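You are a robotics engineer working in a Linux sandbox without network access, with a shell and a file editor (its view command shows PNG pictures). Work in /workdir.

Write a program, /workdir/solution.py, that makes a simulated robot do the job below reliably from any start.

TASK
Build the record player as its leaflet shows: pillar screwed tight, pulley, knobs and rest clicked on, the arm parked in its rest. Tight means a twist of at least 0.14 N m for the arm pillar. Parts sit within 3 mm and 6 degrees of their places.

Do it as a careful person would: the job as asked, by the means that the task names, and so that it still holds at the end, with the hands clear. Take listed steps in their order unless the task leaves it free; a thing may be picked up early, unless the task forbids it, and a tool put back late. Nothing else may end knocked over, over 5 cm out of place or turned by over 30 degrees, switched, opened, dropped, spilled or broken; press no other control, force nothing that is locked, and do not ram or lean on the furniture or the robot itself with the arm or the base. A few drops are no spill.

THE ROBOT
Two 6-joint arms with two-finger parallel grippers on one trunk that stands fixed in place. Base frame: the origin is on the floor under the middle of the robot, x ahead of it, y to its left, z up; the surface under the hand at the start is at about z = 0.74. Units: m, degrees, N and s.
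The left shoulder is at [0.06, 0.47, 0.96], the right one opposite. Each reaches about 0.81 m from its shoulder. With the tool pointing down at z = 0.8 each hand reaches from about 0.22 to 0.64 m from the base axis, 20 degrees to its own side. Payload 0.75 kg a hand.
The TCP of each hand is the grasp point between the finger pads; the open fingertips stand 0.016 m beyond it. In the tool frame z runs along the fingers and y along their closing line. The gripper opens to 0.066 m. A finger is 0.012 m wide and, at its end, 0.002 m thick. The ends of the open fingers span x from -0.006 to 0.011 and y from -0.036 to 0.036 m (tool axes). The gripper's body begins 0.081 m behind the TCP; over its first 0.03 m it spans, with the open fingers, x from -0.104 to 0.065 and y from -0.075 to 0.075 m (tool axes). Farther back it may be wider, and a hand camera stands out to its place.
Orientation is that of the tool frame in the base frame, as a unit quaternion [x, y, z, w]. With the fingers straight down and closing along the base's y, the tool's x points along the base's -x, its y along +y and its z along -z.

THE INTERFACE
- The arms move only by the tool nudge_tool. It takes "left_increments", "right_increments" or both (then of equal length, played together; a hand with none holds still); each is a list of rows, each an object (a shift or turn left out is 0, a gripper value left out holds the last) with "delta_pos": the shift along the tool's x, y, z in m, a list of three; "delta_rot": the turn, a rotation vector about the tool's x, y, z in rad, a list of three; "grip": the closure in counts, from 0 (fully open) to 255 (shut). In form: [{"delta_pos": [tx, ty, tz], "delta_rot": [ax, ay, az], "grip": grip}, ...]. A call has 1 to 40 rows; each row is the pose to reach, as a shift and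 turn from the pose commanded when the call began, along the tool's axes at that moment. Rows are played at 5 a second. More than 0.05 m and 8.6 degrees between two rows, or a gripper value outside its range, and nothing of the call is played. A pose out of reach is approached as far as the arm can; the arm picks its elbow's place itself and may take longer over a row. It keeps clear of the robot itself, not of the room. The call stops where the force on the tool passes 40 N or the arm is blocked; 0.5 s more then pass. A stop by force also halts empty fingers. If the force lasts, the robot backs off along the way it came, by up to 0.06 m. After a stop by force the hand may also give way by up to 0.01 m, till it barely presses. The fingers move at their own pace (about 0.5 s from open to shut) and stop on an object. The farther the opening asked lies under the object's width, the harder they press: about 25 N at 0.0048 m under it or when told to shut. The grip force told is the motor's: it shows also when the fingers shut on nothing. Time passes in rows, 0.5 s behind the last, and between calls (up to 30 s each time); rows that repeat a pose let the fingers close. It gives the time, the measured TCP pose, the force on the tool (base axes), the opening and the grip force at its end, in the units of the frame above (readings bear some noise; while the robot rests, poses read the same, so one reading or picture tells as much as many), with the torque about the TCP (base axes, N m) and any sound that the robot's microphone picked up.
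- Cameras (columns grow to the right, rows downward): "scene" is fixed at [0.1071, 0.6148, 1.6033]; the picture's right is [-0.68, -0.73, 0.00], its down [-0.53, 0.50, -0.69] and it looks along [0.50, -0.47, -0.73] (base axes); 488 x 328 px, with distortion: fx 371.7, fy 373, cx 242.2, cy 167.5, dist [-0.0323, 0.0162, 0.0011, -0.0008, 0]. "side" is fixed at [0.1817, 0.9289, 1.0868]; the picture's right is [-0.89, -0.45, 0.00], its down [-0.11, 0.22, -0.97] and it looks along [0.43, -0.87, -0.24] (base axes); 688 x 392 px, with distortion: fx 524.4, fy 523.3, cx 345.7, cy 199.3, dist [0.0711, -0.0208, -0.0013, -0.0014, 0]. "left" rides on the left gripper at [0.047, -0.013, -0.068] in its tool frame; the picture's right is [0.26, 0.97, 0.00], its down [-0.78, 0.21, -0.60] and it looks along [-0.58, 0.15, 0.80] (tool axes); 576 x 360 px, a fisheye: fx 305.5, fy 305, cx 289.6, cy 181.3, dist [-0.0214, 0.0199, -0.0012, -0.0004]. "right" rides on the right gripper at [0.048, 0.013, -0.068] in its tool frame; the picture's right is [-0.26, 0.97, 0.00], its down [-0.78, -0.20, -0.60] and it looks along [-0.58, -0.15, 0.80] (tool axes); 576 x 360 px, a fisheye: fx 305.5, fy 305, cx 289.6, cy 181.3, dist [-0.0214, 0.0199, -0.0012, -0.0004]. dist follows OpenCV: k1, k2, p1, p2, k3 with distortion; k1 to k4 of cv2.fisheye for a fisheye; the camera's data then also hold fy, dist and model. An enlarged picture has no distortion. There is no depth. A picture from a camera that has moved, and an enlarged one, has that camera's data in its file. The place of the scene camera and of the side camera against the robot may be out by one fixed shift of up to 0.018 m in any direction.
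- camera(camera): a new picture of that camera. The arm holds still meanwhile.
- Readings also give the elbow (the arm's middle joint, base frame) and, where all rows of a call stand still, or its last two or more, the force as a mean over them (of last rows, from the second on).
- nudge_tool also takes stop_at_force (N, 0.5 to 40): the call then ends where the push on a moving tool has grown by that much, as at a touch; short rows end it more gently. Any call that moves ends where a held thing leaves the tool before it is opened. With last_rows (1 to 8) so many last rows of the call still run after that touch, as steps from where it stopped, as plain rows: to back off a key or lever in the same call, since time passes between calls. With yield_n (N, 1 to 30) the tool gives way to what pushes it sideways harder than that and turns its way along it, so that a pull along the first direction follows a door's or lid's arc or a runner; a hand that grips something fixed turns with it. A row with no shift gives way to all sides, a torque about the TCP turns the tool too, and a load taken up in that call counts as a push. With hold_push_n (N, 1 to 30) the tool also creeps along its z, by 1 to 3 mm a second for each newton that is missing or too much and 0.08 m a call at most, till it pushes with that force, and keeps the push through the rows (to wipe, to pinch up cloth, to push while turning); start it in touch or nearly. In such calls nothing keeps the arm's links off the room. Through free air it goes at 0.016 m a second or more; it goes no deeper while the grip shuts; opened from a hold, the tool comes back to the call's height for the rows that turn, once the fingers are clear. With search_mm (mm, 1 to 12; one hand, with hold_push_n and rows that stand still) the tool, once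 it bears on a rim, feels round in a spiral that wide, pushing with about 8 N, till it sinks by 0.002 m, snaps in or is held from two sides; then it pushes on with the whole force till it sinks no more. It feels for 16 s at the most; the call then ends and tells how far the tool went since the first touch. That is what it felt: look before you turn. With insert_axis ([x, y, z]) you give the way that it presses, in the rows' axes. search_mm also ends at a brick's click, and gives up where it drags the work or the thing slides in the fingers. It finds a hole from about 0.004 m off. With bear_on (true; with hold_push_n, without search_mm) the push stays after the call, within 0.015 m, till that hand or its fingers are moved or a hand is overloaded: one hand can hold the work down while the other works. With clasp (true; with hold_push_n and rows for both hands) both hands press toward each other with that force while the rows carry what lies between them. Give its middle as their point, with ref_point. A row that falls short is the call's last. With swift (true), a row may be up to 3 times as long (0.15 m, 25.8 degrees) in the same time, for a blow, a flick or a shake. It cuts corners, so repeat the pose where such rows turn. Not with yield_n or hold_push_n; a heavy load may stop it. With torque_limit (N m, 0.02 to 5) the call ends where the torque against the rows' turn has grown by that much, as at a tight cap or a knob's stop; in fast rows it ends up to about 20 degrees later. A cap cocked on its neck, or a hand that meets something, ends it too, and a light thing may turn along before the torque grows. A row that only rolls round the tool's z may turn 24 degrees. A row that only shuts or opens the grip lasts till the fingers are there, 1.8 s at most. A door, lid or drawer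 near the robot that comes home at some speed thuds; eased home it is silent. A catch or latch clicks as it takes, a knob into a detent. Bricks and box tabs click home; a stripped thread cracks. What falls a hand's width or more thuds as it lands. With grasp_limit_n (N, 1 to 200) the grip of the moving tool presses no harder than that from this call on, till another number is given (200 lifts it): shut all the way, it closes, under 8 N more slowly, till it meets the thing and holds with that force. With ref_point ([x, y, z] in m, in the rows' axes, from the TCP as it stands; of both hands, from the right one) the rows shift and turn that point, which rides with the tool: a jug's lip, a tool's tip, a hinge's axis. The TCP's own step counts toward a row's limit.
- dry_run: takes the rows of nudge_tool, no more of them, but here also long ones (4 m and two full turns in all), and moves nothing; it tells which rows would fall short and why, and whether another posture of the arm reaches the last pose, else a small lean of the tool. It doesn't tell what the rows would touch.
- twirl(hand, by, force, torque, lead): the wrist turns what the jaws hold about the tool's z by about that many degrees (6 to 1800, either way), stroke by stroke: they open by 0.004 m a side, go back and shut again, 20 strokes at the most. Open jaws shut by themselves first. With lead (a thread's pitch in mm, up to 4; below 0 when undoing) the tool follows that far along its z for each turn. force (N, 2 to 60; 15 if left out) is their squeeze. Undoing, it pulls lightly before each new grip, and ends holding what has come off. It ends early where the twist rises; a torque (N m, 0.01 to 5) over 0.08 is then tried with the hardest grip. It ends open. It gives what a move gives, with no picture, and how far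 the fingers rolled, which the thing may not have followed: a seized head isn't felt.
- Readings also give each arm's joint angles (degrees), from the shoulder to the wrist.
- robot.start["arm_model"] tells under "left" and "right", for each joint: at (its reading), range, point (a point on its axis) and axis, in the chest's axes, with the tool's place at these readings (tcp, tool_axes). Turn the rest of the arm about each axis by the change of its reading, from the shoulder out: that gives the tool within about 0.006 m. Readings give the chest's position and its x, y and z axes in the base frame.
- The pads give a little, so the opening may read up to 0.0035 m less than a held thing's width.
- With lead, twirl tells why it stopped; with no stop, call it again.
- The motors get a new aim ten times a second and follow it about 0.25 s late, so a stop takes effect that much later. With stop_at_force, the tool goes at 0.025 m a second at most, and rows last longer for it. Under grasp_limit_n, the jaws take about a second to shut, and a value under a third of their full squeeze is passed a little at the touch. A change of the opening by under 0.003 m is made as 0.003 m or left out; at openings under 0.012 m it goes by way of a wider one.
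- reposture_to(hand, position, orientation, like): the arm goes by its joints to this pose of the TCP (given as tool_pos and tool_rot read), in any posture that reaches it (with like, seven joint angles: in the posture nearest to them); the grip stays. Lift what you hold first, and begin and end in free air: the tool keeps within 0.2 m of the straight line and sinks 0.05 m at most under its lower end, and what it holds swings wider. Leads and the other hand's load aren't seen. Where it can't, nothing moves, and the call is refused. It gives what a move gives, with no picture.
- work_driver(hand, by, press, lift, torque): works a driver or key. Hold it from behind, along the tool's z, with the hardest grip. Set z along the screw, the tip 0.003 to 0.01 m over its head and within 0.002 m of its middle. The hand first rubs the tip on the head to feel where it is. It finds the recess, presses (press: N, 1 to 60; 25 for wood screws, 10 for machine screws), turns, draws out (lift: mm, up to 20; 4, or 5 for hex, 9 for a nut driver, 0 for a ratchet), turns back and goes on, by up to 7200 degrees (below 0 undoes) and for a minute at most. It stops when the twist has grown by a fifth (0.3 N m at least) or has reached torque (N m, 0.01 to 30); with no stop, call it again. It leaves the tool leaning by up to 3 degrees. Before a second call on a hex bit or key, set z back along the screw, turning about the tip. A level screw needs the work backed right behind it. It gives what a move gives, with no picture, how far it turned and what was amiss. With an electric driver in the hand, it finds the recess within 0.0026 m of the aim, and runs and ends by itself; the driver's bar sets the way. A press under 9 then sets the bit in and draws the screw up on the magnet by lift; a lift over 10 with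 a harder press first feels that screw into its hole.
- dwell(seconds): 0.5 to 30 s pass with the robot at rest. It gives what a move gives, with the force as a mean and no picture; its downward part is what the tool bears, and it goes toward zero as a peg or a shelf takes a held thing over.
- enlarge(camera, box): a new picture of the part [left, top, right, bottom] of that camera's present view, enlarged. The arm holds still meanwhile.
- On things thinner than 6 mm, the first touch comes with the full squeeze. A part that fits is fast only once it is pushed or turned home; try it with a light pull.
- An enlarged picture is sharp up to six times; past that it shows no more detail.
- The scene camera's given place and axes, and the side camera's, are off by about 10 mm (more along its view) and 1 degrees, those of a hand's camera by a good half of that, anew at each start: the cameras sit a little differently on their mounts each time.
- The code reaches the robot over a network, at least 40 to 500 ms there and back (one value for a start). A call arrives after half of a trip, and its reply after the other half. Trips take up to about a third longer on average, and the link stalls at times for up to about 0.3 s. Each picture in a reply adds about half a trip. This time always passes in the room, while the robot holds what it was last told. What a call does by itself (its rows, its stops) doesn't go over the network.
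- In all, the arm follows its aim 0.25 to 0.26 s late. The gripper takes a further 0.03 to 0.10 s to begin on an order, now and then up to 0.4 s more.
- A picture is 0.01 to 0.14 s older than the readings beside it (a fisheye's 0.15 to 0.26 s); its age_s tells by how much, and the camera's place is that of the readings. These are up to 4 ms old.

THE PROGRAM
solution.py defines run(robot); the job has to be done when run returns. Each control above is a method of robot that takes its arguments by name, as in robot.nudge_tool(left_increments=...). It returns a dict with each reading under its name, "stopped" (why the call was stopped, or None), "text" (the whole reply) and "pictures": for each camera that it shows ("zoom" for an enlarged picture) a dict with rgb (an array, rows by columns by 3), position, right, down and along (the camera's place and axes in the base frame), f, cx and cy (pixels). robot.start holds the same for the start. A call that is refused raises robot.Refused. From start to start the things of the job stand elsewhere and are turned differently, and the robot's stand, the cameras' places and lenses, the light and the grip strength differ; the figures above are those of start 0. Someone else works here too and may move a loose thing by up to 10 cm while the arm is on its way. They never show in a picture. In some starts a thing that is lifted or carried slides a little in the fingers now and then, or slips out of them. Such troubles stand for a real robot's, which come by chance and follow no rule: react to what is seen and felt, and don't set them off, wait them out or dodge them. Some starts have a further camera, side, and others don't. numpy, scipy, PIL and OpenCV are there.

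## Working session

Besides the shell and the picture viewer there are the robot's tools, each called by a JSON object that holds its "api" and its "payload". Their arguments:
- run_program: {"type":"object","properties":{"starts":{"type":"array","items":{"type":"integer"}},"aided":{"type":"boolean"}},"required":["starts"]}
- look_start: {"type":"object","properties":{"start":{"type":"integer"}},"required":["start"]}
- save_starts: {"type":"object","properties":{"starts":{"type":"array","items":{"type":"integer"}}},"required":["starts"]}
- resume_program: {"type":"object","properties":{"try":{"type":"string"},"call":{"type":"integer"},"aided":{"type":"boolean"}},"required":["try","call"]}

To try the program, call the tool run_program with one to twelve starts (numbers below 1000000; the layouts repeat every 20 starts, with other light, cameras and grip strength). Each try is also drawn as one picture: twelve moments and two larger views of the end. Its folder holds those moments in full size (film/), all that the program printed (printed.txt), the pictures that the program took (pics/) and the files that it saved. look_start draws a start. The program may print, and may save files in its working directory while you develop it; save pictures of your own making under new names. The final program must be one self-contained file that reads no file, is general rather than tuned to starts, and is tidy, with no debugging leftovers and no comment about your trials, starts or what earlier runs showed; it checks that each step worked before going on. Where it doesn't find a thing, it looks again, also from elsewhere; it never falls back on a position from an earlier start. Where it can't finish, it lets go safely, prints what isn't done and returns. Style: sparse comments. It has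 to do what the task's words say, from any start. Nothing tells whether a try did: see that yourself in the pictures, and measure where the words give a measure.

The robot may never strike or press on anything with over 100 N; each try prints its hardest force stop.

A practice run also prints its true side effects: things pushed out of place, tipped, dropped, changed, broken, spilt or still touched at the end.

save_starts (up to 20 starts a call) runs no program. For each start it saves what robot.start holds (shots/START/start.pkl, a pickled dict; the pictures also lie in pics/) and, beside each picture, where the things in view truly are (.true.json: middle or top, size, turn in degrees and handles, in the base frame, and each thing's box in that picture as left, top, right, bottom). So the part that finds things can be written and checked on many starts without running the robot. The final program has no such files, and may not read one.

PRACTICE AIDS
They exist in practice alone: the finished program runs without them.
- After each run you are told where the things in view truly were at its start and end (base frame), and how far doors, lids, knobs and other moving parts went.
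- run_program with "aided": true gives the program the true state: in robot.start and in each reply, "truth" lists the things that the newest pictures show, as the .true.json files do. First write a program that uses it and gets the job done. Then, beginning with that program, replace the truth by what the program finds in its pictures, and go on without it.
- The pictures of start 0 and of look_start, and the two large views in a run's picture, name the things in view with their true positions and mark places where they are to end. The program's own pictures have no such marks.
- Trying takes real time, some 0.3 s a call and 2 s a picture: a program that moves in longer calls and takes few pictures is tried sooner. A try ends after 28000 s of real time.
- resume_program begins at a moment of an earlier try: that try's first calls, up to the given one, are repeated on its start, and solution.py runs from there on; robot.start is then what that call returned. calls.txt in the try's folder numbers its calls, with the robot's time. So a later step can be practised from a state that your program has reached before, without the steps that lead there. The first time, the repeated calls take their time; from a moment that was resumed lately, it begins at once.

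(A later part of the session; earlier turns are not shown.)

```bash
cd /workdir; cat src/c_shapes.py src/d_arm.py
```

```text
ALONG_Y = frame(turn(EX, -90))
MOTOR, IDLER_PIN, BEARING = (-71.0, 20.8), (-71.0, 46.6), (-39.8, 5.0)
KNOB_SHAFTS, STUD, PEG = [(-104.8, -75.8), (30.1, -75.8)], (80.3, 55.0), (80.3, -22.1)


def at(x, y, z=0):
    return frame(None, (x, y, z))


def rim(x, y, pitch):
    s = Shape(pitch)
    s.outline([(-x, y, 0), (x, y, 0), (x, -y, 0), (-x, -y, 0)])
    return s


def plinth_shape():
    s = Shape(0.9).add(rim(122, 92, 2.7), np.eye(4))

    def pin(place, r, foot, top, chamfer):
        s.lathe([(r, foot), (r, top - chamfer), (r - chamfer, top)], "steel", at(*place), (1, 2))

    s.block((-125, 125), (-95, 95), (-39, -1.5), "brown", edges=False)
    s.block((-122, 122), (-92, 92), (-1.5, 0), "cream", edges=False)
    s.lathe([(4.9, 0), (4.9, 1.9)], "black", at(*MOTOR))
    s.lathe([(6, 0), (6, 1.9)], "steel", at(*IDLER_PIN))
    s.lathe([(8.2, 0), (8.2, 3.45), (8.2, 16.3)], "brass", at(*BEARING))
    s.ring(6.3, 16.3, at(*BEARING))
    pin(MOTOR, 2, 1.9, 12.3, 0.7)
    pin(IDLER_PIN, 3, 1.9, 16.3, 0.8)
    for shaft in KNOB_SHAFTS:
        pin(shaft, 3, 0, 10.6, 0.8)
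    pin(STUD, 4, 0, 10.2, 1)
    s.block((-2.55, 2.55), (-2.55, 2.55), (0, 8), "steel", at(*PEG))
    return s


def board_shape():
    """The green board with its holders: a block, a bar, a peg and two rails."""
    s = Shape(1.5)
    s.block((-430, 430), (-165, 165), (-10, 0), "green", edges=False)
    for x, y, a, b, height in ((270, 76, 15, 15, 14), (270, 0, 14, 3.6, 19), (191, -30, 2.6, 2.6, 6), (338, 31, 2, 12, 3), (362, 31, 2, 12, 3)):
        s.block((x - a, x + a), (y - b, y + b), (0, height), "wood")
    return s


def box_shape(x, y, z):
    s = Shape()
    s.block(x, y, z, None, edges=False)
    return s


def bored(s, r, height, top=None):
    s.ring(r, 0, facing=-1)
    s.ring(top or r, height, facing=1)
    return s


def pulley_shape():
    s = Shape(0.8)
    s.lathe([(6.5, 0), (6.92, 0.4), (6.92, 13.6), (6.5, 14)], "brass", rings=(1, 2))
    return bored(s, 3.02, 14)


def idler_shape():
    s = Shape(1.2)
    s.lathe([(17, 0.2), (17.75, 0.9), (17.75, 10.1), (17, 10.8)], "red", rings=(1, 2))
    s.lathe([(13.4, 0), (13.4, 11)], "steel")
    return bored(s, 4.2, 11)


def knob_shape():
    s = Shape(1)
    s.lathe([(11, 0), (11, 10)], "white")
    s.lathe([(10.95, 10), (10.95, 14.9), (9.45, 16.5)], "brass", rings=(1, 2))
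    s.ring(4.2, 0, facing=-1)
    return s


def platter_shape():
    s = Shape(4)
    s.lathe([(75.5, 0), (75.5, 21.2)], "steel")
    s.lathe([(72, 21.2), (72, 22.1)], "brown", rings=(1,))
    s.lathe([(19.1, 22.1), (19.1, 36.9), (16, 40.1)], "white", pitch=1.5)
    return s


def pillar_shape():
    s = Shape(1)
    s.lathe([(13.5, 0), (13.5, 13.4)], "black")
    s.lathe([(11.05, 13.4), (11.05, 17.9), (11.05, 32)], "black", rings=(1, 2))
    return bored(s, 4.4, 32, 5.4)


def rest_shape():
    s = Shape(1)
    s.block((-6.75, 6.75), (-6.75, 6.75), (0, 8.9), "black")
    s.block((-6.75, 6.75), (-6.75, 6.75), (8.9, 36.8), "black")
    for side in (1, -1):
        s.block((side * 5.6, side * 6.9), (-7.2, 7.2), (36.8, 46), "black", edges=False)
        s.outline([(side * 6.8, y, z) for y, z in ((-7.2, 36.8), (7.2, 36.8), (7.2, 46), (-7.2, 46))])
    s.ring(3.3, 0, facing=-1)
    return s


def tone_arm_shape():
    s = Shape(1.5)
    axis = shifted(ALONG_Y, (0, 0, 9.2))
    s.lathe([(11, 0), (11, 18), (10.2, 18.8)], "steel", rings=(0, 1))
    s.lathe([(2.8, -12.2), (3.75, -11.2), (3.75, 0)], "steel", rings=(1, 2))
    s.lathe([(4, -106.4), (4, -10)], "steel", axis, (0,))
    s.lathe([(4, 10), (4, 38.6), (3, 39.6)], "steel", axis, (1,))
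    s.block((-2.7, 2.7), (-119.4, -106.4), (6.5, 11.9), "black", pitch=1)
    return s


def weight_shape():
    s = Shape(1)
    s.lathe([(11.2, 0), (11.65, 0.4), (11.65, 17.6), (11.2, 18)], "brass", rings=(1, 2))
    return bored(s, 5.4, 18)


def head_shape():
    s = Shape(1)
    s.block((-8.9, 8.9), (-32, 0), (-7.15, 6.35), "red")
    s.block((-7.5, 7.5), (-29.2, -5.4), (-11.6, -7.15), "yellow")
    s.outline([(-3.2, 0, -3.2), (3.2, 0, -3.2), (3.2, 0, 3.2), (-3.2, 0, 3.2)])
    for x in (-5, 5):
        s.ring(1.5, 6.75, at(x, -22.6), facing=1)
    return s


def finger_point(side, width, x, z, outer=False):
    return x, side * (width / MM / 2 + (1.75 + 0.425 * (16 - z) if outer else 0.096 * (16 - z))), z


def finger_edges(width):
    s = Shape(1.2)
    for side in (1, -1):
        def p(*where):
            return finger_point(side, width, *where)
        s.line(p(8.6, 16), p(-1.4, 16), pitch=0.8)
        s.line(p(8.6, 16), p(16.2, -24))
        s.line(p(-1.4, 16), p(-19, -34))
        s.line(p(8.6, 16, True), p(15.4, -20, True))
        s.line(p(2.4, -1.6), p(7, -25.6), pitch=2)
        s.line(p(2.4, -1.6), p(-8.2, -31.6), pitch=2)
    return s


def finger_solids(width):
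    """Each finger as its tapering end and its root."""
    solids = []
    for side in (1, -1):
        tip = [finger_point(side, width, x, 16, outer) for x in (8.6, -1.4) for outer in (False, True)]
        knee = [finger_point(side, width, x, -28, outer) for x in (17, -17) for outer in (False, True)]
        root = [(x, side * (width / MM / 2 + y), z) for x, z in ((26, -42), (26, -58), (-27, -56), (20, -81), (-20, -81)) for y in (5, 24)]
        solids += [Solid(np.array(tip + knee) * MM), Solid(np.array(knee + root) * MM)]
    return solids


def finger_cloud(width):
    """Points on the two fingers' ends, close enough together to catch a pin."""
    points = [finger_point(side, width, x, z, outer) for side in (1, -1) for z in (16, 12, 8, 4, 0, -5, -10, -16) for outer in (False, True)
              for x in np.linspace(-1.4 - 0.353 * (16 - z), 8.6 + 0.19 * (16 - z), 4)]
    return np.array(points) * MM


def body_cloud(width):
    """Coarser points on the rest of the hand: finger roots, rail, cameras and wrist."""
    half = width / MM / 2
    roots = [(x, side * (half + y), z) for side in (1, -1) for z, xs, ys in ((-26, (-16, 0, 16), (4, 19)), (-40, (-21, 2, 25), (5, 23)), (-57, (-27, 0, 26), (7, 24))) for x in xs for y in ys]
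    boxes = [((-20, 0, 20), np.linspace(-75, 75, 11), (-81, -105)), ((38, 52, 66), (-25, -12, 0, 12, 25), (-72, -96)),
             ((-104, -85, -66, -45), (-30, -15, 0, 15, 30), (-95,)), ((-104,), (-30, 0, 30), (-115, -135)), ((-35, 0, 35), (-30, 0, 30), (-140, -180, -220))]
    return np.array(roots + [p for box in boxes for p in itertools.product(*box)], float) * MM
UPPER_ARM, FOREARM, HAND, ELBOW_SET = 0.30589, 0.29993, 0.19982, 11.31
FULL_OPENING = 0.066
TIP = np.array([3.6, 0, 16]) * MM
STIFFNESS = np.array([75, 310, 300, 48, 80, 20])
DOWN = np.diag([-1.0, 1.0, -1.0])


def spin(axis, degrees):
    """Rotations about a base axis (1 for y, 2 for z), for any array of angles."""
    c, s = np.cos(np.radians(degrees)), np.sin(np.radians(degrees))
    i, j = (2, 0) if axis == 1 else (0, 1)
    R = np.zeros(np.shape(degrees) + (3, 3))
    R[..., axis, axis], R[..., i, i], R[..., j, j], R[..., i, j], R[..., j, i] = 1, c, c, -s, s
    return R


def tool_pose(shoulder, q):
    q = np.asarray(q, float)
    waist = spin(2, q[..., 0])
    forearm = waist @ spin(1, q[..., 1] + q[..., 2])
    M = np.zeros(q.shape[:-1] + (4, 4))
    M[..., :3, :3] = forearm @ spin(2, q[..., 3]) @ spin(1, q[..., 4]) @ spin(2, q[..., 5])
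    M[..., :3, 3] = shoulder + UPPER_ARM * (waist @ spin(1, q[..., 1] + ELBOW_SET))[..., 2] + FOREARM * forearm[..., 2] + HAND * M[..., :3, 2]
    M[..., 3, 3] = 1
    return M


def joint_angles(shoulder, M):
    """The joint angles with the elbow up and the forearm rolled least, and the wrist's distance from the shoulder."""
    w = M[..., :3, 3] - HAND * M[..., :3, 2] - shoulder
    d = norm(w, axis=-1)
    waist = np.degrees(np.arctan2(w[..., 1], w[..., 0]))
    slope = np.degrees(np.arccos(w[..., 2] / d))
    upper, fore = (slope + sign * np.degrees(np.arccos(np.clip((a * a + d * d - b * b) / (2 * a * d), -1, 1)))
                   for sign, a, b in ((-1, UPPER_ARM, FOREARM), (1, FOREARM, UPPER_ARM)))
    Q = np.swapaxes(spin(2, waist) @ spin(1, fore), -1, -2) @ M[..., :3, :3]
    s = np.where(Q[..., 0, 2] < 0, -1, 1)
    wrist = np.degrees([np.arctan2(s * Q[..., 1, 2], s * Q[..., 0, 2]), s * np.arccos(np.clip(Q[..., 2, 2], -1, 1)), np.arctan2(s * Q[..., 2, 1], -s * Q[..., 2, 0])])
    return np.stack([waist, upper - ELBOW_SET, fore - upper + ELBOW_SET, *wrist], -1), d


def jacobian(shoulder, q, point):
    """How a point of the tool shifts and the tool turns for each radian of each joint."""
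    here, there = tool_pose(shoulder, q), tool_pose(shoulder, q + np.degrees(1e-6) * np.eye(6))
    return np.array([np.r_[apply(M, point) - apply(here, point), rotvec(M[:3, :3] @ here[:3, :3].T)] for M in there]).T / 1e-6


def backlash(q):
    """How far each joint's command may stray before friction lets it follow, in degrees."""
    return np.array([0.1, 0.5 + 0.011 * np.clip(q[1], 0, 45), 0.24, 0.1, 0.15, 0.1])


def straight(A, B, stride=0.03, degrees=7.0):
    distance, turned = apart(A, B)
    n = int(max(1, np.ceil(distance / stride), np.ceil(turned / degrees)))
    r = rotvec(A[:3, :3].T @ B[:3, :3])
    return [frame(A[:3, :3] @ rot(r * i / n), A[:3, 3] + (B[:3, 3] - A[:3, 3]) * i / n) for i in range(1, n + 1)]


class Arm:
    """One arm with its camera. Poses are true ones: the joints' offsets and the camera's seat are taken out."""

    def __init__(self, robot, side, readings):
        self.robot, self.side, self.readings = robot, side, readings
        self.sign = 1 if side == "left" else -1
        self.shoulder = np.array([0.06, 0.47 * self.sign, 0.96])
        self.lens = View(robot.start["pictures"][side])
        self.offsets = np.zeros(6)
        self.seat_error = np.zeros(6)
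        self.seats = [inv(self.read()) @ self.lens.told]
        self.command, self.slack, self.sag = self.read(), np.zeros(6), np.zeros(6)
        self.heard = ""
        self.load, self.held, self.pinch = None, None, FULL_OPENING

    def __getitem__(self, key):
        return np.array(self.readings[f"{self.side}_{key}"])

    def read(self):
        return frame(Rotation.from_quat(self["tool_rot"]).as_matrix(), self["tool_pos"])

    def angles(self, read):
        return joint_angles(self.shoulder, read)[0]

    def correction(self, read, offsets=None):
        q = self.angles(read)
        return tool_pose(self.shoulder, q + (self.offsets if offsets is None else offsets)) @ inv(tool_pose(self.shoulder, q))

    def true(self, read):
        return self.correction(read) @ read

    def as_read(self, pose):
        return self.correction(pose, -self.offsets) @ pose

    @property
    def pose(self):
        return self.true(self.read())

    @property
    def aim(self):
        return self.true(self.command)

    @property
    def mount(self):
        seats = np.array(self.seats)
        return step(frame(Rotation.from_matrix(seats[:, :3, :3]).mean().as_matrix(), seats[:, :3, 3].mean(0)), self.seat_error)

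    def joints(self, poses):
        q, stretch = joint_angles(self.shoulder, poses)
        return q - self.offsets, stretch

    def strain(self, poses):
        """A cost for how near its limits the arm is at these poses; infinite beyond them."""
        q, stretch = self.joints(poses)
        room = np.stack([(0.6 - stretch) / 0.025, (stretch - 0.17) / 0.05, (67 - q[..., 1]) / 8, (75 - np.abs(q[..., 3])) / 25,
                         (121 - q[..., 4]) / 10, (q[..., 4] - 12) / 12, (166 - np.abs(q[..., 5])) / 15, (100 - np.abs(q[..., 0])) / 10])
        return np.where((room > 0).all(0), ((1 - room.clip(0, 1)) ** 2).sum(0), np.inf)

    def call(self, control, **options):
        reply = getattr(self.robot, control)(**options)
        self.readings.update(reply)
        self.heard += " ".join(line for line in reply["text"].splitlines() if line.startswith("heard"))
        return reply

    def play(self, commands, grip=None, **options):
        """Run rows to these poses as the motors read them; tell why they stopped, if they did."""
        for i in range(0, len(commands), 40):
            moves = [inv(self.command) @ M for M in commands[i:i + 40]]
            rows = [{"delta_pos": D[:3, 3].tolist(), "delta_rot": rotvec(D[:3, :3]).tolist()} for D in moves]
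            if grip is not None:
                rows[0]["grip"] = int(np.clip(round(255 * (1 - grip / FULL_OPENING)), 0, 255))
            stopped = self.call("nudge_tool", **{f"{self.side}_increments": rows}, **options)["stopped"]
            path = self.angles(np.array([self.command] + commands[i:i + 40]))
            for q, change in zip(path[1:], np.diff(path, axis=0)):
                self.slack = np.clip(self.slack + change, -backlash(q), backlash(q))
            self.command = self.read() if stopped else self.command @ moves[-1]
            if stopped:
                return stopped
        return None

    def move(self, *poses, stride=0.03, rest=1, **options):
        commands = [self.command]
        for pose in poses:
            commands += straight(commands[-1], self.as_read(pose), stride)
        return self.play(commands[1:] + commands[-1:] * rest, **options)

    def correct(self, pose, point=TIP, within=0.3 * MM):
        """One step that takes a point of the tool to where it is at a pose, allowing for the joints' friction."""
        read, goal = self.read(), self.as_read(pose)
        scale, q = np.repeat((1 / within, 1 / 0.015), 3), self.angles(read)
        miss = scale * np.r_[apply(goal, point) - apply(read, point), rotvec(goal[:3, :3] @ read[:3, :3].T)]
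        J = scale[:, None] * jacobian(self.shoulder, q, point) * np.radians(1)
        change = np.linalg.solve(J.T @ J + np.diag((0.5 + 1.5 * backlash(q)) ** 2), J.T @ miss)
        change += 0.7 * np.tanh(np.abs(change) / 0.1) ** 2 * (backlash(q) * np.sign(change) - self.slack)
        return self.play(straight(self.command, tool_pose(self.shoulder, self.angles(self.command) + change.clip(-6, 6)), 0.008, 3))

    def miss(self, pose, point=TIP):
        return apply(pose, point) - apply(self.pose, point)

    def feed(self, pose, way, point=TIP, slow=0.0, stride=2 * MM):
        """Creep up to a pose along a way, keeping to that line, in short strides over the last slow stretch; tell whether it got there."""
        pushes = []
        for _ in range(int(slow / stride) + 14):
            left = self.miss(pose, point) @ way
            if left < 0.7 * MM and pushes:
                return True
            asked = left if left < 1.4 * stride else np.clip(0.5 * (left - slow), stride, 0.015)
            if self.correct(shifted(pose, -way * (left - asked)), point):
                return False
            pushes.append(-self["force"] @ way)
            L('     feed',mm(self.miss(pose,point)@way),'side',mm(norm(np.cross(self.miss(pose,point),way))),'F %.1f'%pushes[-1],self.robot.n) #dbg
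            if left - self.miss(pose, point) @ way > 0.6 * asked and pushes[-1] < np.median(pushes) + 2:
                self.tare()
            elif pushes[-1] > max(np.median(pushes[:3]), 0) + 4:
                return False
        return False

    def tare(self):
        """Note how far the joints hang from their command in free air."""
        self.sag = (self.sag + self.angles(self.command) - self.angles(self.read()) - self.slack) / 2

    def bearing(self, pose, way, force, point):
        """The command under which the tool, on its way through a pose, bears on something with a force at a point."""
        q = self.angles(self.as_read(pose))
        J = jacobian(self.shoulder, q, point)
        motion = np.degrees(np.linalg.solve(J, np.r_[way * 3 * MM, 0, 0, 0]))
        return tool_pose(self.shoulder, q + self.sag + 0.8 * backlash(q) * np.tanh(motion / 0.1) + np.degrees(J[:3].T @ force / STIFFNESS))

    def bear(self, pose, way, force, point=TIP, stir=0.0, **options):
        """Push along a way from a pose; with stir, feel round in circles of that width meanwhile."""
        commands = straight(self.command, self.bearing(pose, way, way * force, point), 0.005, 3)
        across = swing(EZ, way if way[2] > 0 else -way)
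        for t in np.arange(1, 19) if stir else ():
            d = across @ (np.cos(t), np.sin(t), 0)
            size = min(t / 9, (18 - t) / 4, 1)
            commands.append(self.bearing(shifted(pose, d * size * stir), way + d * size, way * force + d * size * force * 0.4, point))
        return self.play(commands + commands[-1:], **options)

    def relax(self):
        return self.bear(self.pose, np.zeros(3), 0)

    def grip(self, opening, **options):
        self.play([self.command], opening, **options)
        return float(self["width"])

    def sweep(self, A, B):
        """Poses from A to B with the joints turning evenly."""
        a, b = (self.angles(M) for M in (A, B))
        fine = tool_pose(self.shoulder, np.linspace(a, b, 41))
        lengths = np.array([apart(M, N) for M, N in zip(fine, fine[1:])]).max(0) * 40
        return list(tool_pose(self.shoulder, np.linspace(a, b, int(max(lengths / (0.028, 6.8))) + 2)[1:-1])) + [B]

    def view(self, box=None):
        if box is None:
            picture = self.robot.camera(camera=self.side)["pictures"][self.side]
        else:
            picture = self.robot.enlarge(camera=self.side, box=[int(round(b)) for b in box])["pictures"]["zoom"]
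        view = View(picture)
        view.read, view.width = self.read(), float(self["width"])
        self.seats.append(inv(view.read) @ view.told)
        return self.place(view)

    def place(self, view):
        """Give a picture of this hand its true pose, and the fingers as things in the way."""
        view.pose = step(self.correction(view.read) @ view.told, self.seat_error)
        view.tool = view.pose @ inv(self.mount)
        view.blockers = [(solid, view.tool, 0.5 * MM) for solid in finger_solids(view.width if self.load is None else self.pinch)]
        return view

    def zoom(self, point, radius):
        """An enlarged picture of what lies within a radius of a point."""
        X = apply(inv(self.pose @ self.mount), point)
        size = np.array(self.lens.rgb.shape[1::-1])
        half = np.clip(self.lens.focal[0] * np.arctan2(radius, norm(X)), size[0] / 12, size[1] / 2 - 1)
        middle = np.clip(self.lens.pixel(X), half, size - half)
        return self.view([*(middle - half), *(middle + half)])
```

```bash
cd /workdir; cat src/e_room.py src/f_calib.py src/g_parts.py src/h_bench.py
```

```text
TABLE, BOARD_TOP, PLATE = 0.74, 0.75, 0.792
WIDE = (118, 0, 458, 310)
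PLINTH, BOARD = plinth_shape(), board_shape()
STAND = box_shape((-100, 200), (-650, 650), (700, 885))
LEAFLET = box_shape((-520, -90), (195, 360), (-10, 260))
OPEN_HAND = np.vstack([finger_cloud(FULL_OPENING), body_cloud(FULL_OPENING)])


class Trouble(Exception):
    """A step did not go as it should."""


class Relief:
    """The height of everything on the table, as a map."""
    CELL, LOW, SIZE = 1.0 * MM, np.array([0.05, -0.8]), (950, 1600)

    def __init__(self, placed):
        self.height = np.full(self.SIZE, TABLE, np.float32)
        for shape, pose in placed:
            for solid in shape.solids:
                self.lay(solid, pose)
        self._grown = {}

    def lay(self, solid, pose):
        corners = apply(pose, solid.corners)
        cells = (corners[:, :2] - self.LOW) / self.CELL
        low, high = (np.clip(c, 0, self.SIZE).astype(int) for c in (cells.min(0), cells.max(0) + 2))
        x, y = (self.LOW[k] + np.arange(low[k], high[k]) * self.CELL for k in (0, 1))
        top, bottom = np.full((len(x), len(y)), 9.0), np.zeros((len(x), len(y)))
        for plane in solid.planes @ inv(pose):
            z = -(plane[0] * x[:, None] + plane[1] * y + plane[3]) / (plane[2] if abs(plane[2]) > 1e-6 else 1e-6)
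            if plane[2] > -1e-6:
                top = np.minimum(top, z)
            else:
                bottom = np.maximum(bottom, z)
        patch = self.height[low[0]:high[0], low[1]:high[1]]
        patch[:] = np.maximum(patch, np.where(top >= bottom, top, 0))

    def under(self, points, radius=0.0):
        """The greatest height within a radius of each point."""
        k = 2 * round(radius / self.CELL) + 1
        if k not in self._grown:
            self._grown[k] = cv2.dilate(self.height, cv2.getStructuringElement(cv2.MORPH_ELLIPSE if k < 12 else cv2.MORPH_RECT, (k, k)))
        cells = np.clip(np.round((np.asarray(points)[..., :2] - self.LOW) / self.CELL).astype(int), 0, np.array(self.SIZE) - 1)
        return self._grown[k][cells[..., 0], cells[..., 1]]

    def clearance(self, poses, cloud, radius=0.0):
        points = cloud @ np.swapaxes(poses[..., :3, :3], -1, -2) + poses[..., None, :3, 3]
        return (points[..., 2] - self.under(points, radius)).min(-1)

    def crowding(self, poses, opening):
        """A cost for how near the hand comes to anything at these poses; infinite where it would touch."""
        fine, coarse = self.clearance(poses, finger_cloud(opening), 2 * MM), self.clearance(poses, body_cloud(opening), 9 * MM)
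        return np.where((fine > MM) & (coarse > 4 * MM), np.maximum(0, 1 - coarse / 0.02) + np.maximum(0, 1 - fine / 0.003), np.inf)


def lowest(poses, cloud):
    return (poses[..., 2, :3] @ cloud.T).min(-1) + poses[..., 2, 3]


def raised(arm, pose, cloud, level):
    """The pose lifted until the cloud is above a level, and drawn in as far as the arm's reach asks."""
    pose = shifted(pose, EZ * max(0, level - lowest(pose, cloud)))
    wrist = pose[:3, 3] - HAND * pose[:3, 2] - arm.shoulder
    out = norm(wrist[:2]) - np.sqrt(0.597 ** 2 - wrist[2] ** 2)
    return shifted(pose, -max(0, out) * unit(wrist * (1, 1, 0)))


def route(arm, goal, cloud, relief, floor):
    """Commands that go up, across and down to a pose, no higher than it takes."""
    for level in np.arange(floor, 0.96, 0.02):
        top, above = (arm.as_read(raised(arm, pose, cloud, level)) for pose in (arm.aim, goal))
        across = [top] + [raised(arm, M, cloud, level - 0.005) for M in arm.sweep(top, above)]
        if relief.clearance(np.array([arm.true(M) for M in across]), cloud, 0.02).min() > 0.022:
            break
    commands = [arm.command]
    for command in across + [arm.as_read(goal)]:
        if max(np.divide(apart(commands[-1], command), (0.5 * MM, 0.2))) > 1:
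            commands += straight(commands[-1], command, 0.035, 8)
    return commands[1:] + commands[-1:] * 2


def viewpoints(arm, point, distance, tilts=range(-10, 50, 10), yaws=range(-135, 136, 15)):
    """Tool poses that show a point above the fingertips, with the tilt and yaw of each."""
    tilt, yaw = np.array(list(itertools.product(tilts, yaws)), float).T
    mount = arm.mount
    ray = mount[:3, :3] @ unit((0, -0.27, 1))
    poses = np.tile(np.eye(4), (len(tilt), 1, 1))
    poses[:, :3, :3] = spin(2, heading(point - arm.shoulder)) @ spin(1, -tilt) @ spin(2, yaw) @ DOWN
    poses[:, :3, 3] = point - poses[:, :3, :3] @ (mount[:3, 3] + distance * ray)
    return poses, tilt, yaw
PLATE_RIM = rim(122, 92, 8)


def spot_plinth(view):
    """Rough plinth poses in a picture of the whole table, the likeliest first."""
    shifts, found = grid(0.28, 0.008), []
    for yaw in range(0, 180, 5):
        pose = frame(turn(EZ, yaw), (0.52, 0, PLATE))
        score = scan(view, PLATE_RIM, pose, shifts, 2)
        found.append((score.max(), shifted(pose, shifts[score.argmax()])))
    return max(found, key=lambda f: f[0])[1]


def fit_plinth(view, guess, doubt, either_way=False):
    """The plinth's pose in one picture of a hand, from a guess that may be off by some distance."""
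    ray, tries = guess[:3, 3] - view.pose[:3, 3], []
    shifts = grid(doubt, 0.004)
    for yaw, farther in itertools.product((-5, 0, 5) if doubt > 0.02 else (0,), (-0.06, 0, 0.06) if doubt > 0.02 else (0,)):
        pose = shifted(guess @ frame(turn(EZ, yaw)), farther * ray)
        score = scan(view, PLATE_RIM, pose, shifts, 5)
        tries.append((score.max(), shifted(pose, shifts[score.argmax()])))
    pose = refine([view], PLATE_RIM, max(tries, key=lambda t: t[0])[1], (24, 18, 12))[0]
    pose = refine([view], PLATE_RIM, pose, (8.5, 8, 6, 4), first=True)[0]
    ways = [pose, pose @ frame(turn(EZ, 180))] if either_way else [pose]
    fits = [refine([view], PLINTH, way, (3, 3, 2, 2, 1.5)) for way in ways]
    return max(fits, key=lambda f: f[1])


def fit_fingers(arm, views):
    """The camera's seat on the hand, from where the open fingers show."""
    shape, own = finger_edges(FULL_OPENING), [copy.copy(view) for view in views]
    for view in own:
        view.pose, view.blockers = arm.mount, []
    shifts = grid(0.024, 0.0016, (EX, EY, EZ))
    pose = frame(None, shifts[sum(scan(view, shape, np.eye(4), shifts, 3) for view in own[:3]).argmax()])
    pose, met = refine(own, shape, pose, (6, 4, 3, 2, 2, 1.5), (0.01, 0.8))
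    return offset(step(arm.mount, -arm.seat_error), inv(pose) @ arm.mount), met


def solve_offsets(sightings, plinths, seats):
    """Adjust the arms' joint offsets and camera seats, and the plinth's poses, until all sightings of it agree."""
    arms = list(seats)

    def misfit(x):
        own = {arm: x[12 * i:12 * i + 12] for i, arm in enumerate(arms)}
        poses = [step(pose, dx) for pose, dx in zip(plinths, x[12 * len(arms):].reshape(-1, 6))]
        errors = [np.r_[poses[0][2, 3] - PLATE, poses[0][:2, 2]] / (0.002, 0.015, 0.015)]
        for arm, y in own.items():
            errors += [y[:6] / (0.5, 0.5, 0.5, 2.5, 2.5, 2.5), (y[6:] - seats[arm]) / np.repeat((0.5 * MM, 0.004), 3)]
        for arm, view, seen, k in sightings:
            camera = step(arm.correction(view.read, own[arm][:6]) @ view.told, own[arm][6:])
            e = offset(camera @ seen, poses[k]) / np.repeat((0.3 * MM, 0.002), 3)
            errors.append(e / (1 + (e / 3) ** 2) ** 0.25)
        return np.concatenate(errors)

    start = np.concatenate([np.r_[arm.offsets, arm.seat_error] for arm in arms] + [np.zeros(6 * len(plinths))])
    x = least_squares(misfit, start, x_scale="jac", max_nfev=25).x
    for i, arm in enumerate(arms):
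        arm.offsets, arm.seat_error = x[12 * i:12 * i + 6], x[12 * i + 6:12 * i + 12]
    return [step(pose, dx) for pose, dx in zip(plinths, x[12 * len(arms):].reshape(-1, 6))]
def pinches(point, closing, width, bite=4, tip=TIP, cost=0.0, pitch=7.5):
    """Grasps (tool pose in the part's frame, width, cost) on a point, from all round a closing line; in mm."""
    grasps = []
    for side, degrees in itertools.product((1, -1), np.arange(0, 360, pitch)):
        z = turn(closing, degrees) @ (EY if abs(closing[2]) > 1e-6 else -EZ)
        R = np.c_[np.cross(side * closing, z), side * closing, z]
        grasps.append((frame(R, (np.array(point) + bite * z) * MM - R @ tip), width * MM, cost))
    return grasps


def spins(count):
    return np.array([frame(turn(EZ, 360 * i / count)) for i in range(count)])


LEAD = 2.4 * MM
UPRIGHT, ON_SIDE, ON_FLANK = np.eye(3), turn(EX, 90), turn(EY, 90)
ROUND_LAYS = (UPRIGHT, ON_SIDE, turn(EX, 180))


class Part:
    """A kind of part: its shape, the ways it lies and is held, and how it goes onto its host."""

    def __init__(self, name, shape, grasps, folds, lays, seats, depth, way=-EZ, host=None, clicks=False):
        self.name, self.shape, self.spins, self.host, self.clicks = name, shape, spins(folds), host, clicks
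        self.seats = [frame(seat[:3, :3], seat[:3, 3] * MM) for seat in seats]
        self.depth, self.way = depth * MM, way
        self.cloud = np.vstack([shape.corners, shape.edges(EX)[0][::9]])
        self.middle = (self.cloud.min(0) + self.cloud.max(0)) / 2
        self.radius = norm(self.cloud - self.middle, axis=1).max()
        self.lays = [frame(R, -R @ self.middle * (1, 1, 0) - (self.cloud @ R[2]).min() * EZ) for R in lays]
        self.grasps, self.widths, self.costs = (np.array(x) for x in zip(*[g for g in grasps if self.allows(*g[:2])]))
        turns = [(np.eye(3), 0)] + [(turn(axis, a), abs(a) / 20) for axis in np.eye(3) for a in (-22, -12, 12, 22) if folds < 3 or axis[1]]
        self.slops = [(frame(R, self.middle - R @ self.middle), cost) for R, cost in turns[:1 if name == "tone arm" else None]]

    def allows(self, grasp, width):
        """Whether the hand keeps clear of the part but for the two pads."""
        fingers = apply(grasp, finger_cloud(width))
        return min(solid.gap(fingers).min() for solid in self.shape.solids) > -0.3 * MM and apply(inv(grasp), self.cloud)[:, 2].min() > -0.06


def tone_arm_grasps():
    hub = [g for h in (0, -20, 20) for g in pinches((0, 0, 10), turn(EZ, h) @ EX, 22, cost=abs(h) / 60)]
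    return hub + [g for h in range(0, 180, 15) for g in pinches((0, -25, 9.2), turn(EY, h) @ EX, 8, 3, cost=0.8, pitch=10)]


PULLEY = Part("pulley", pulley_shape(), pinches((0, 0, 8), EX, 13.8), 24, ROUND_LAYS[:2], [at(*MOTOR, 2.8)], 9.5, clicks=True)
IDLER = Part("idler wheel", idler_shape(), pinches((0, 0, 6.5), EX, 35.5, 3), 24, ROUND_LAYS[:2], [at(*IDLER_PIN, 4)], 12.3)
KNOB = Part("knob", knob_shape(), pinches((0, 0, 9), EX, 22), 24, ROUND_LAYS, [at(*shaft, 0.9) for shaft in KNOB_SHAFTS], 9.7, clicks=True)
PLATTER = Part("platter", platter_shape(), pinches((0, 0, 30), EX, 38.2), 24, (UPRIGHT,), [at(*BEARING, 3)], 13.3)
PILLAR = Part("pillar", pillar_shape(), pinches((0, 0, 24), EX, 22.1, 6, TIP * EZ), 24, ROUND_LAYS, [at(*STUD, 0)], 10.2)
REST = Part("arm rest", rest_shape(), pinches((0, 0, 25), EX, 13.5) + pinches((0, 0, 25), EY, 13.5), 2, (UPRIGHT, ON_SIDE, ON_FLANK),
            [at(*PEG, 0)], 8, clicks=True)
TONE_ARM = Part("tone arm", tone_arm_shape(), tone_arm_grasps(), 1, (ON_FLANK, ON_FLANK.T, turn(EX, 9), turn(EY, 180)), [at(*STUD, 32)], 12.2)
WEIGHT = Part("balance weight", weight_shape(), pinches((0, 0, 9), EX, 23.3), 24, ROUND_LAYS[:2], [shifted(ALONG_Y, (0, 11, 9.2))], 28.6, -EY, TONE_ARM)
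HEAD = Part("pickup head", head_shape(), pinches((0, -16, 0), EX, 17.8) + pinches((0, -16, 0), EY, 32, cost=0.3) + pinches((0, -16, -2), EZ, 18, cost=0.6), 1,
            (UPRIGHT, ON_SIDE, ON_SIDE.T, ON_FLANK, ON_FLANK.T, turn(EX, 180)), [at(0, -106.4, 9.2)], 13, EY, TONE_ARM)
PARTS = [PULLEY, IDLER, KNOB, PLATTER, PILLAR, REST, TONE_ARM, WEIGHT, HEAD]
STEPS = [(part, seat) for part in PARTS for seat in part.seats]
GAP = 4 * MM
Move = collections.namedtuple("Move", "arm turn grasp width end final")


class Thing:
    """One part as it lies on the table or sits on the plinth."""

    def __init__(self, part, pose):
        self.part, self.pose = part, pose
        self.seat = None

    @property
    def middle(self):
        return apply(self.pose, self.part.middle)


class Bench:
    """What is known of the table, and how the arms can move a thing about on it."""

    def __init__(self, arms):
        self.arms, self.things = arms, []
        self.board = self.plinth = None

    def place_plinth(self, pose):
        self.plinth = pose
        for thing in self.things:
            if thing.seat is not None:
                thing.pose = pose @ thing.seat

    def fitted(self, part):
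        return [thing for thing in self.things if thing.part is part and thing.seat is not None]

    def host(self, part):
        """The pose of what a part goes onto."""
        return self.plinth if part.host is None else self.fitted(part.host)[0].pose

    def built(self, without=None):
        shape = Shape().add(PLINTH, np.eye(4))
        for thing in self.things:
            if thing.seat is not None and thing is not without:
                shape.add(thing.part.shape, thing.seat)
        return shape

    def placed(self, without=None):
        fixed = [(STAND, np.eye(4)), (BOARD, self.board), (LEAFLET, self.board), (PLINTH, self.plinth)]
        return [(shape, pose) for shape, pose in fixed if pose is not None] + [(t.part.shape, t.pose) for t in self.things if t is not without]

    def relief(self, without=None):
        return Relief(self.placed(without))

    def grounded(self, thing, relief):
        """The thing's pose with the height set right, where it lies about on the ground as mapped."""
        gap = relief.clearance(thing.pose, thing.part.cloud)
        return shifted(thing.pose, -gap * EZ) if abs(gap) < 7 * MM and thing.seat is None else thing.pose

    def efforts(self, part, poses, relief):
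        """For each pose of a part, arm and grasp: the least cost over the part's spins, and that spin."""
        tools = (poses[:, None] @ part.spins)[:, :, None] @ part.grasps
        downward = (tools[..., 2, 2] < -0.3) & (np.abs(tools[..., 2, 1]) < 0.87)
        costs = np.full((len(self.arms),) + downward.shape, np.inf)
        for arm, cost in zip(self.arms, costs):
            P = tools[downward]
            cost[downward] = arm.strain(P) + 2 * (1 + P[:, 2, 2]) + 0.1 * (arm.joints(P)[0][:, 5] / 90) ** 2
        for width in np.unique(part.widths):
            k = np.isfinite(costs).any(0) & (part.widths == width)
            costs[:, k] += relief.crowding(tools[k], width + 2 * GAP)
        costs = costs.swapaxes(0, 1) + part.costs
        return costs.min(2), costs.argmin(2)

    def spots(self, part, relief):
        """Free, level places on the board or the table where the part could be put down."""
        points = (0.4, 0, 0) + grid(0.5, 0.015)
        points = points[(points[:, 0] > 0.24) & (points[:, 0] < 0.6)]
        points[:, 2] = relief.under(points)
        ring = points[:, None] + (part.radius + 0.012) * spins(12)[:, :3, 0]
        level = np.abs(relief.under(ring) - points[:, 2:]).max(1) < 1.5 * MM
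        points = points[level & (relief.under(points, part.radius + 0.022) < points[:, 2] + 1.5 * MM) & (points[:, 2] < self.board[2, 3] + 3 * MM)]
        wanted = ((0.3, 0), (0.42, 0.17), (0.42, -0.17), (0.36, 0.3), (0.36, -0.3), (0.5, 0.35), (0.5, -0.35))
        return np.unique([points[norm(points[:, :2] - w, axis=1).argmin()] for w in wanted], axis=0) if len(points) else []

    def stages(self, part, relief, lays):
        """Poses in which a part can wait for another grasp, and what it costs to use each."""
        found = []
        if part is TONE_ARM and self.fitted(PILLAR):
            for spun in spins(24):
                pose = self.plinth @ part.seats[0] @ spun
                if relief.clearance(pose, part.cloud[part.cloud[:, 1] < -0.02], 4 * MM) > 3 * MM:
                    found.append((pose, 1.5))
            lays = part.lays[:2]
        for spot, lay in itertools.product(self.spots(part, relief), lays):
            standing = abs(lay[2, 2]) > 0.99
            rolls = not standing and len(part.spins) > 2
            found += [(frame(spun[:3, :3], spot) @ lay, 1.5 + 2 * rolls) for spun in spins(24)[:24 // len(part.spins) if standing else 24]]
        return np.array([pose for pose, _ in found]).reshape(-1, 4, 4), np.array([cost for _, cost in found])

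    def starts(self, thing, relief):
        """For each arm and grasp: the least cost of taking the thing where it lies, and the turn of its frame for that."""
        slops, fees = (np.array(x) for x in zip(*thing.part.slops))
        costs, spun = self.efforts(thing.part, self.grounded(thing, relief) @ slops, relief)
        costs += fees[:, None, None]
        k = costs.argmin(0)
        return costs.min(0), slops[k] @ thing.part.spins[np.take_along_axis(spun, k[None], 0)[0]]

    def plan(self, thing, goal):
        """The next move that brings a thing nearer its goal, by way of other places and grasps where it has to."""
        part, relief = thing.part, self.relief(thing)
        start, turns = self.starts(thing, relief)
        poses, togo, tolls = goal[None], np.zeros(1), np.zeros(0)
        costs, spun = self.efforts(part, poses, relief)
        lean = np.degrees(np.arccos(np.clip(-part.grasps[:, :3, 2] @ goal[2, :3], -1, 1)))
        costs += (lean / (15 if part is PILLAR else 35)) ** 2
        for lays, enough in ((part.lays[:1], 1.5), (part.lays[1:], 5)):
            if (start + costs + togo[:, None, None]).min() > enough and np.isfinite(start.min()):
                stages, fees = self.stages(part, relief, lays)
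                poses, togo, tolls = np.concatenate([poses, stages]), np.r_[togo, fees + np.inf], np.r_[tolls, fees]
                costs, spun = (np.concatenate(x) for x in zip((costs, spun), self.efforts(part, stages, relief)))
                for _ in range(4):
                    togo[1:] = (costs[1:] + (costs + togo[:, None, None]).min(0)).min((1, 2), initial=np.inf) + tolls
        total = start + costs + togo[:, None, None]
        if not np.isfinite(total.min()):
            raise Trouble(f"no way to take the {part.name}")
        k, i, g = np.unravel_index(total.argmin(), total.shape)
        move = Move(self.arms[i], turns[i, g], part.grasps[g], part.widths[g], poses[k] @ part.spins[spun[k, i, g]], k == 0)
        L('plan',part.name,self.arms[i].side,'goal' if k==0 else 'stage %s z%.0f'%(poses[k][:3,3],angle(poses[k][:3,2],EZ)),'cost %.1f %.1f %.1f'%(start[i,g],costs[k,i,g],togo[k]),'w%.0f'%mm(part.widths[g]),'tilt %.0f %.0f'%(angle((thing.pose@move.turn@move.grasp)[:3,2],-EZ),angle((move.end@move.grasp)[:3,2],-EZ))) #dbg
        return move
```

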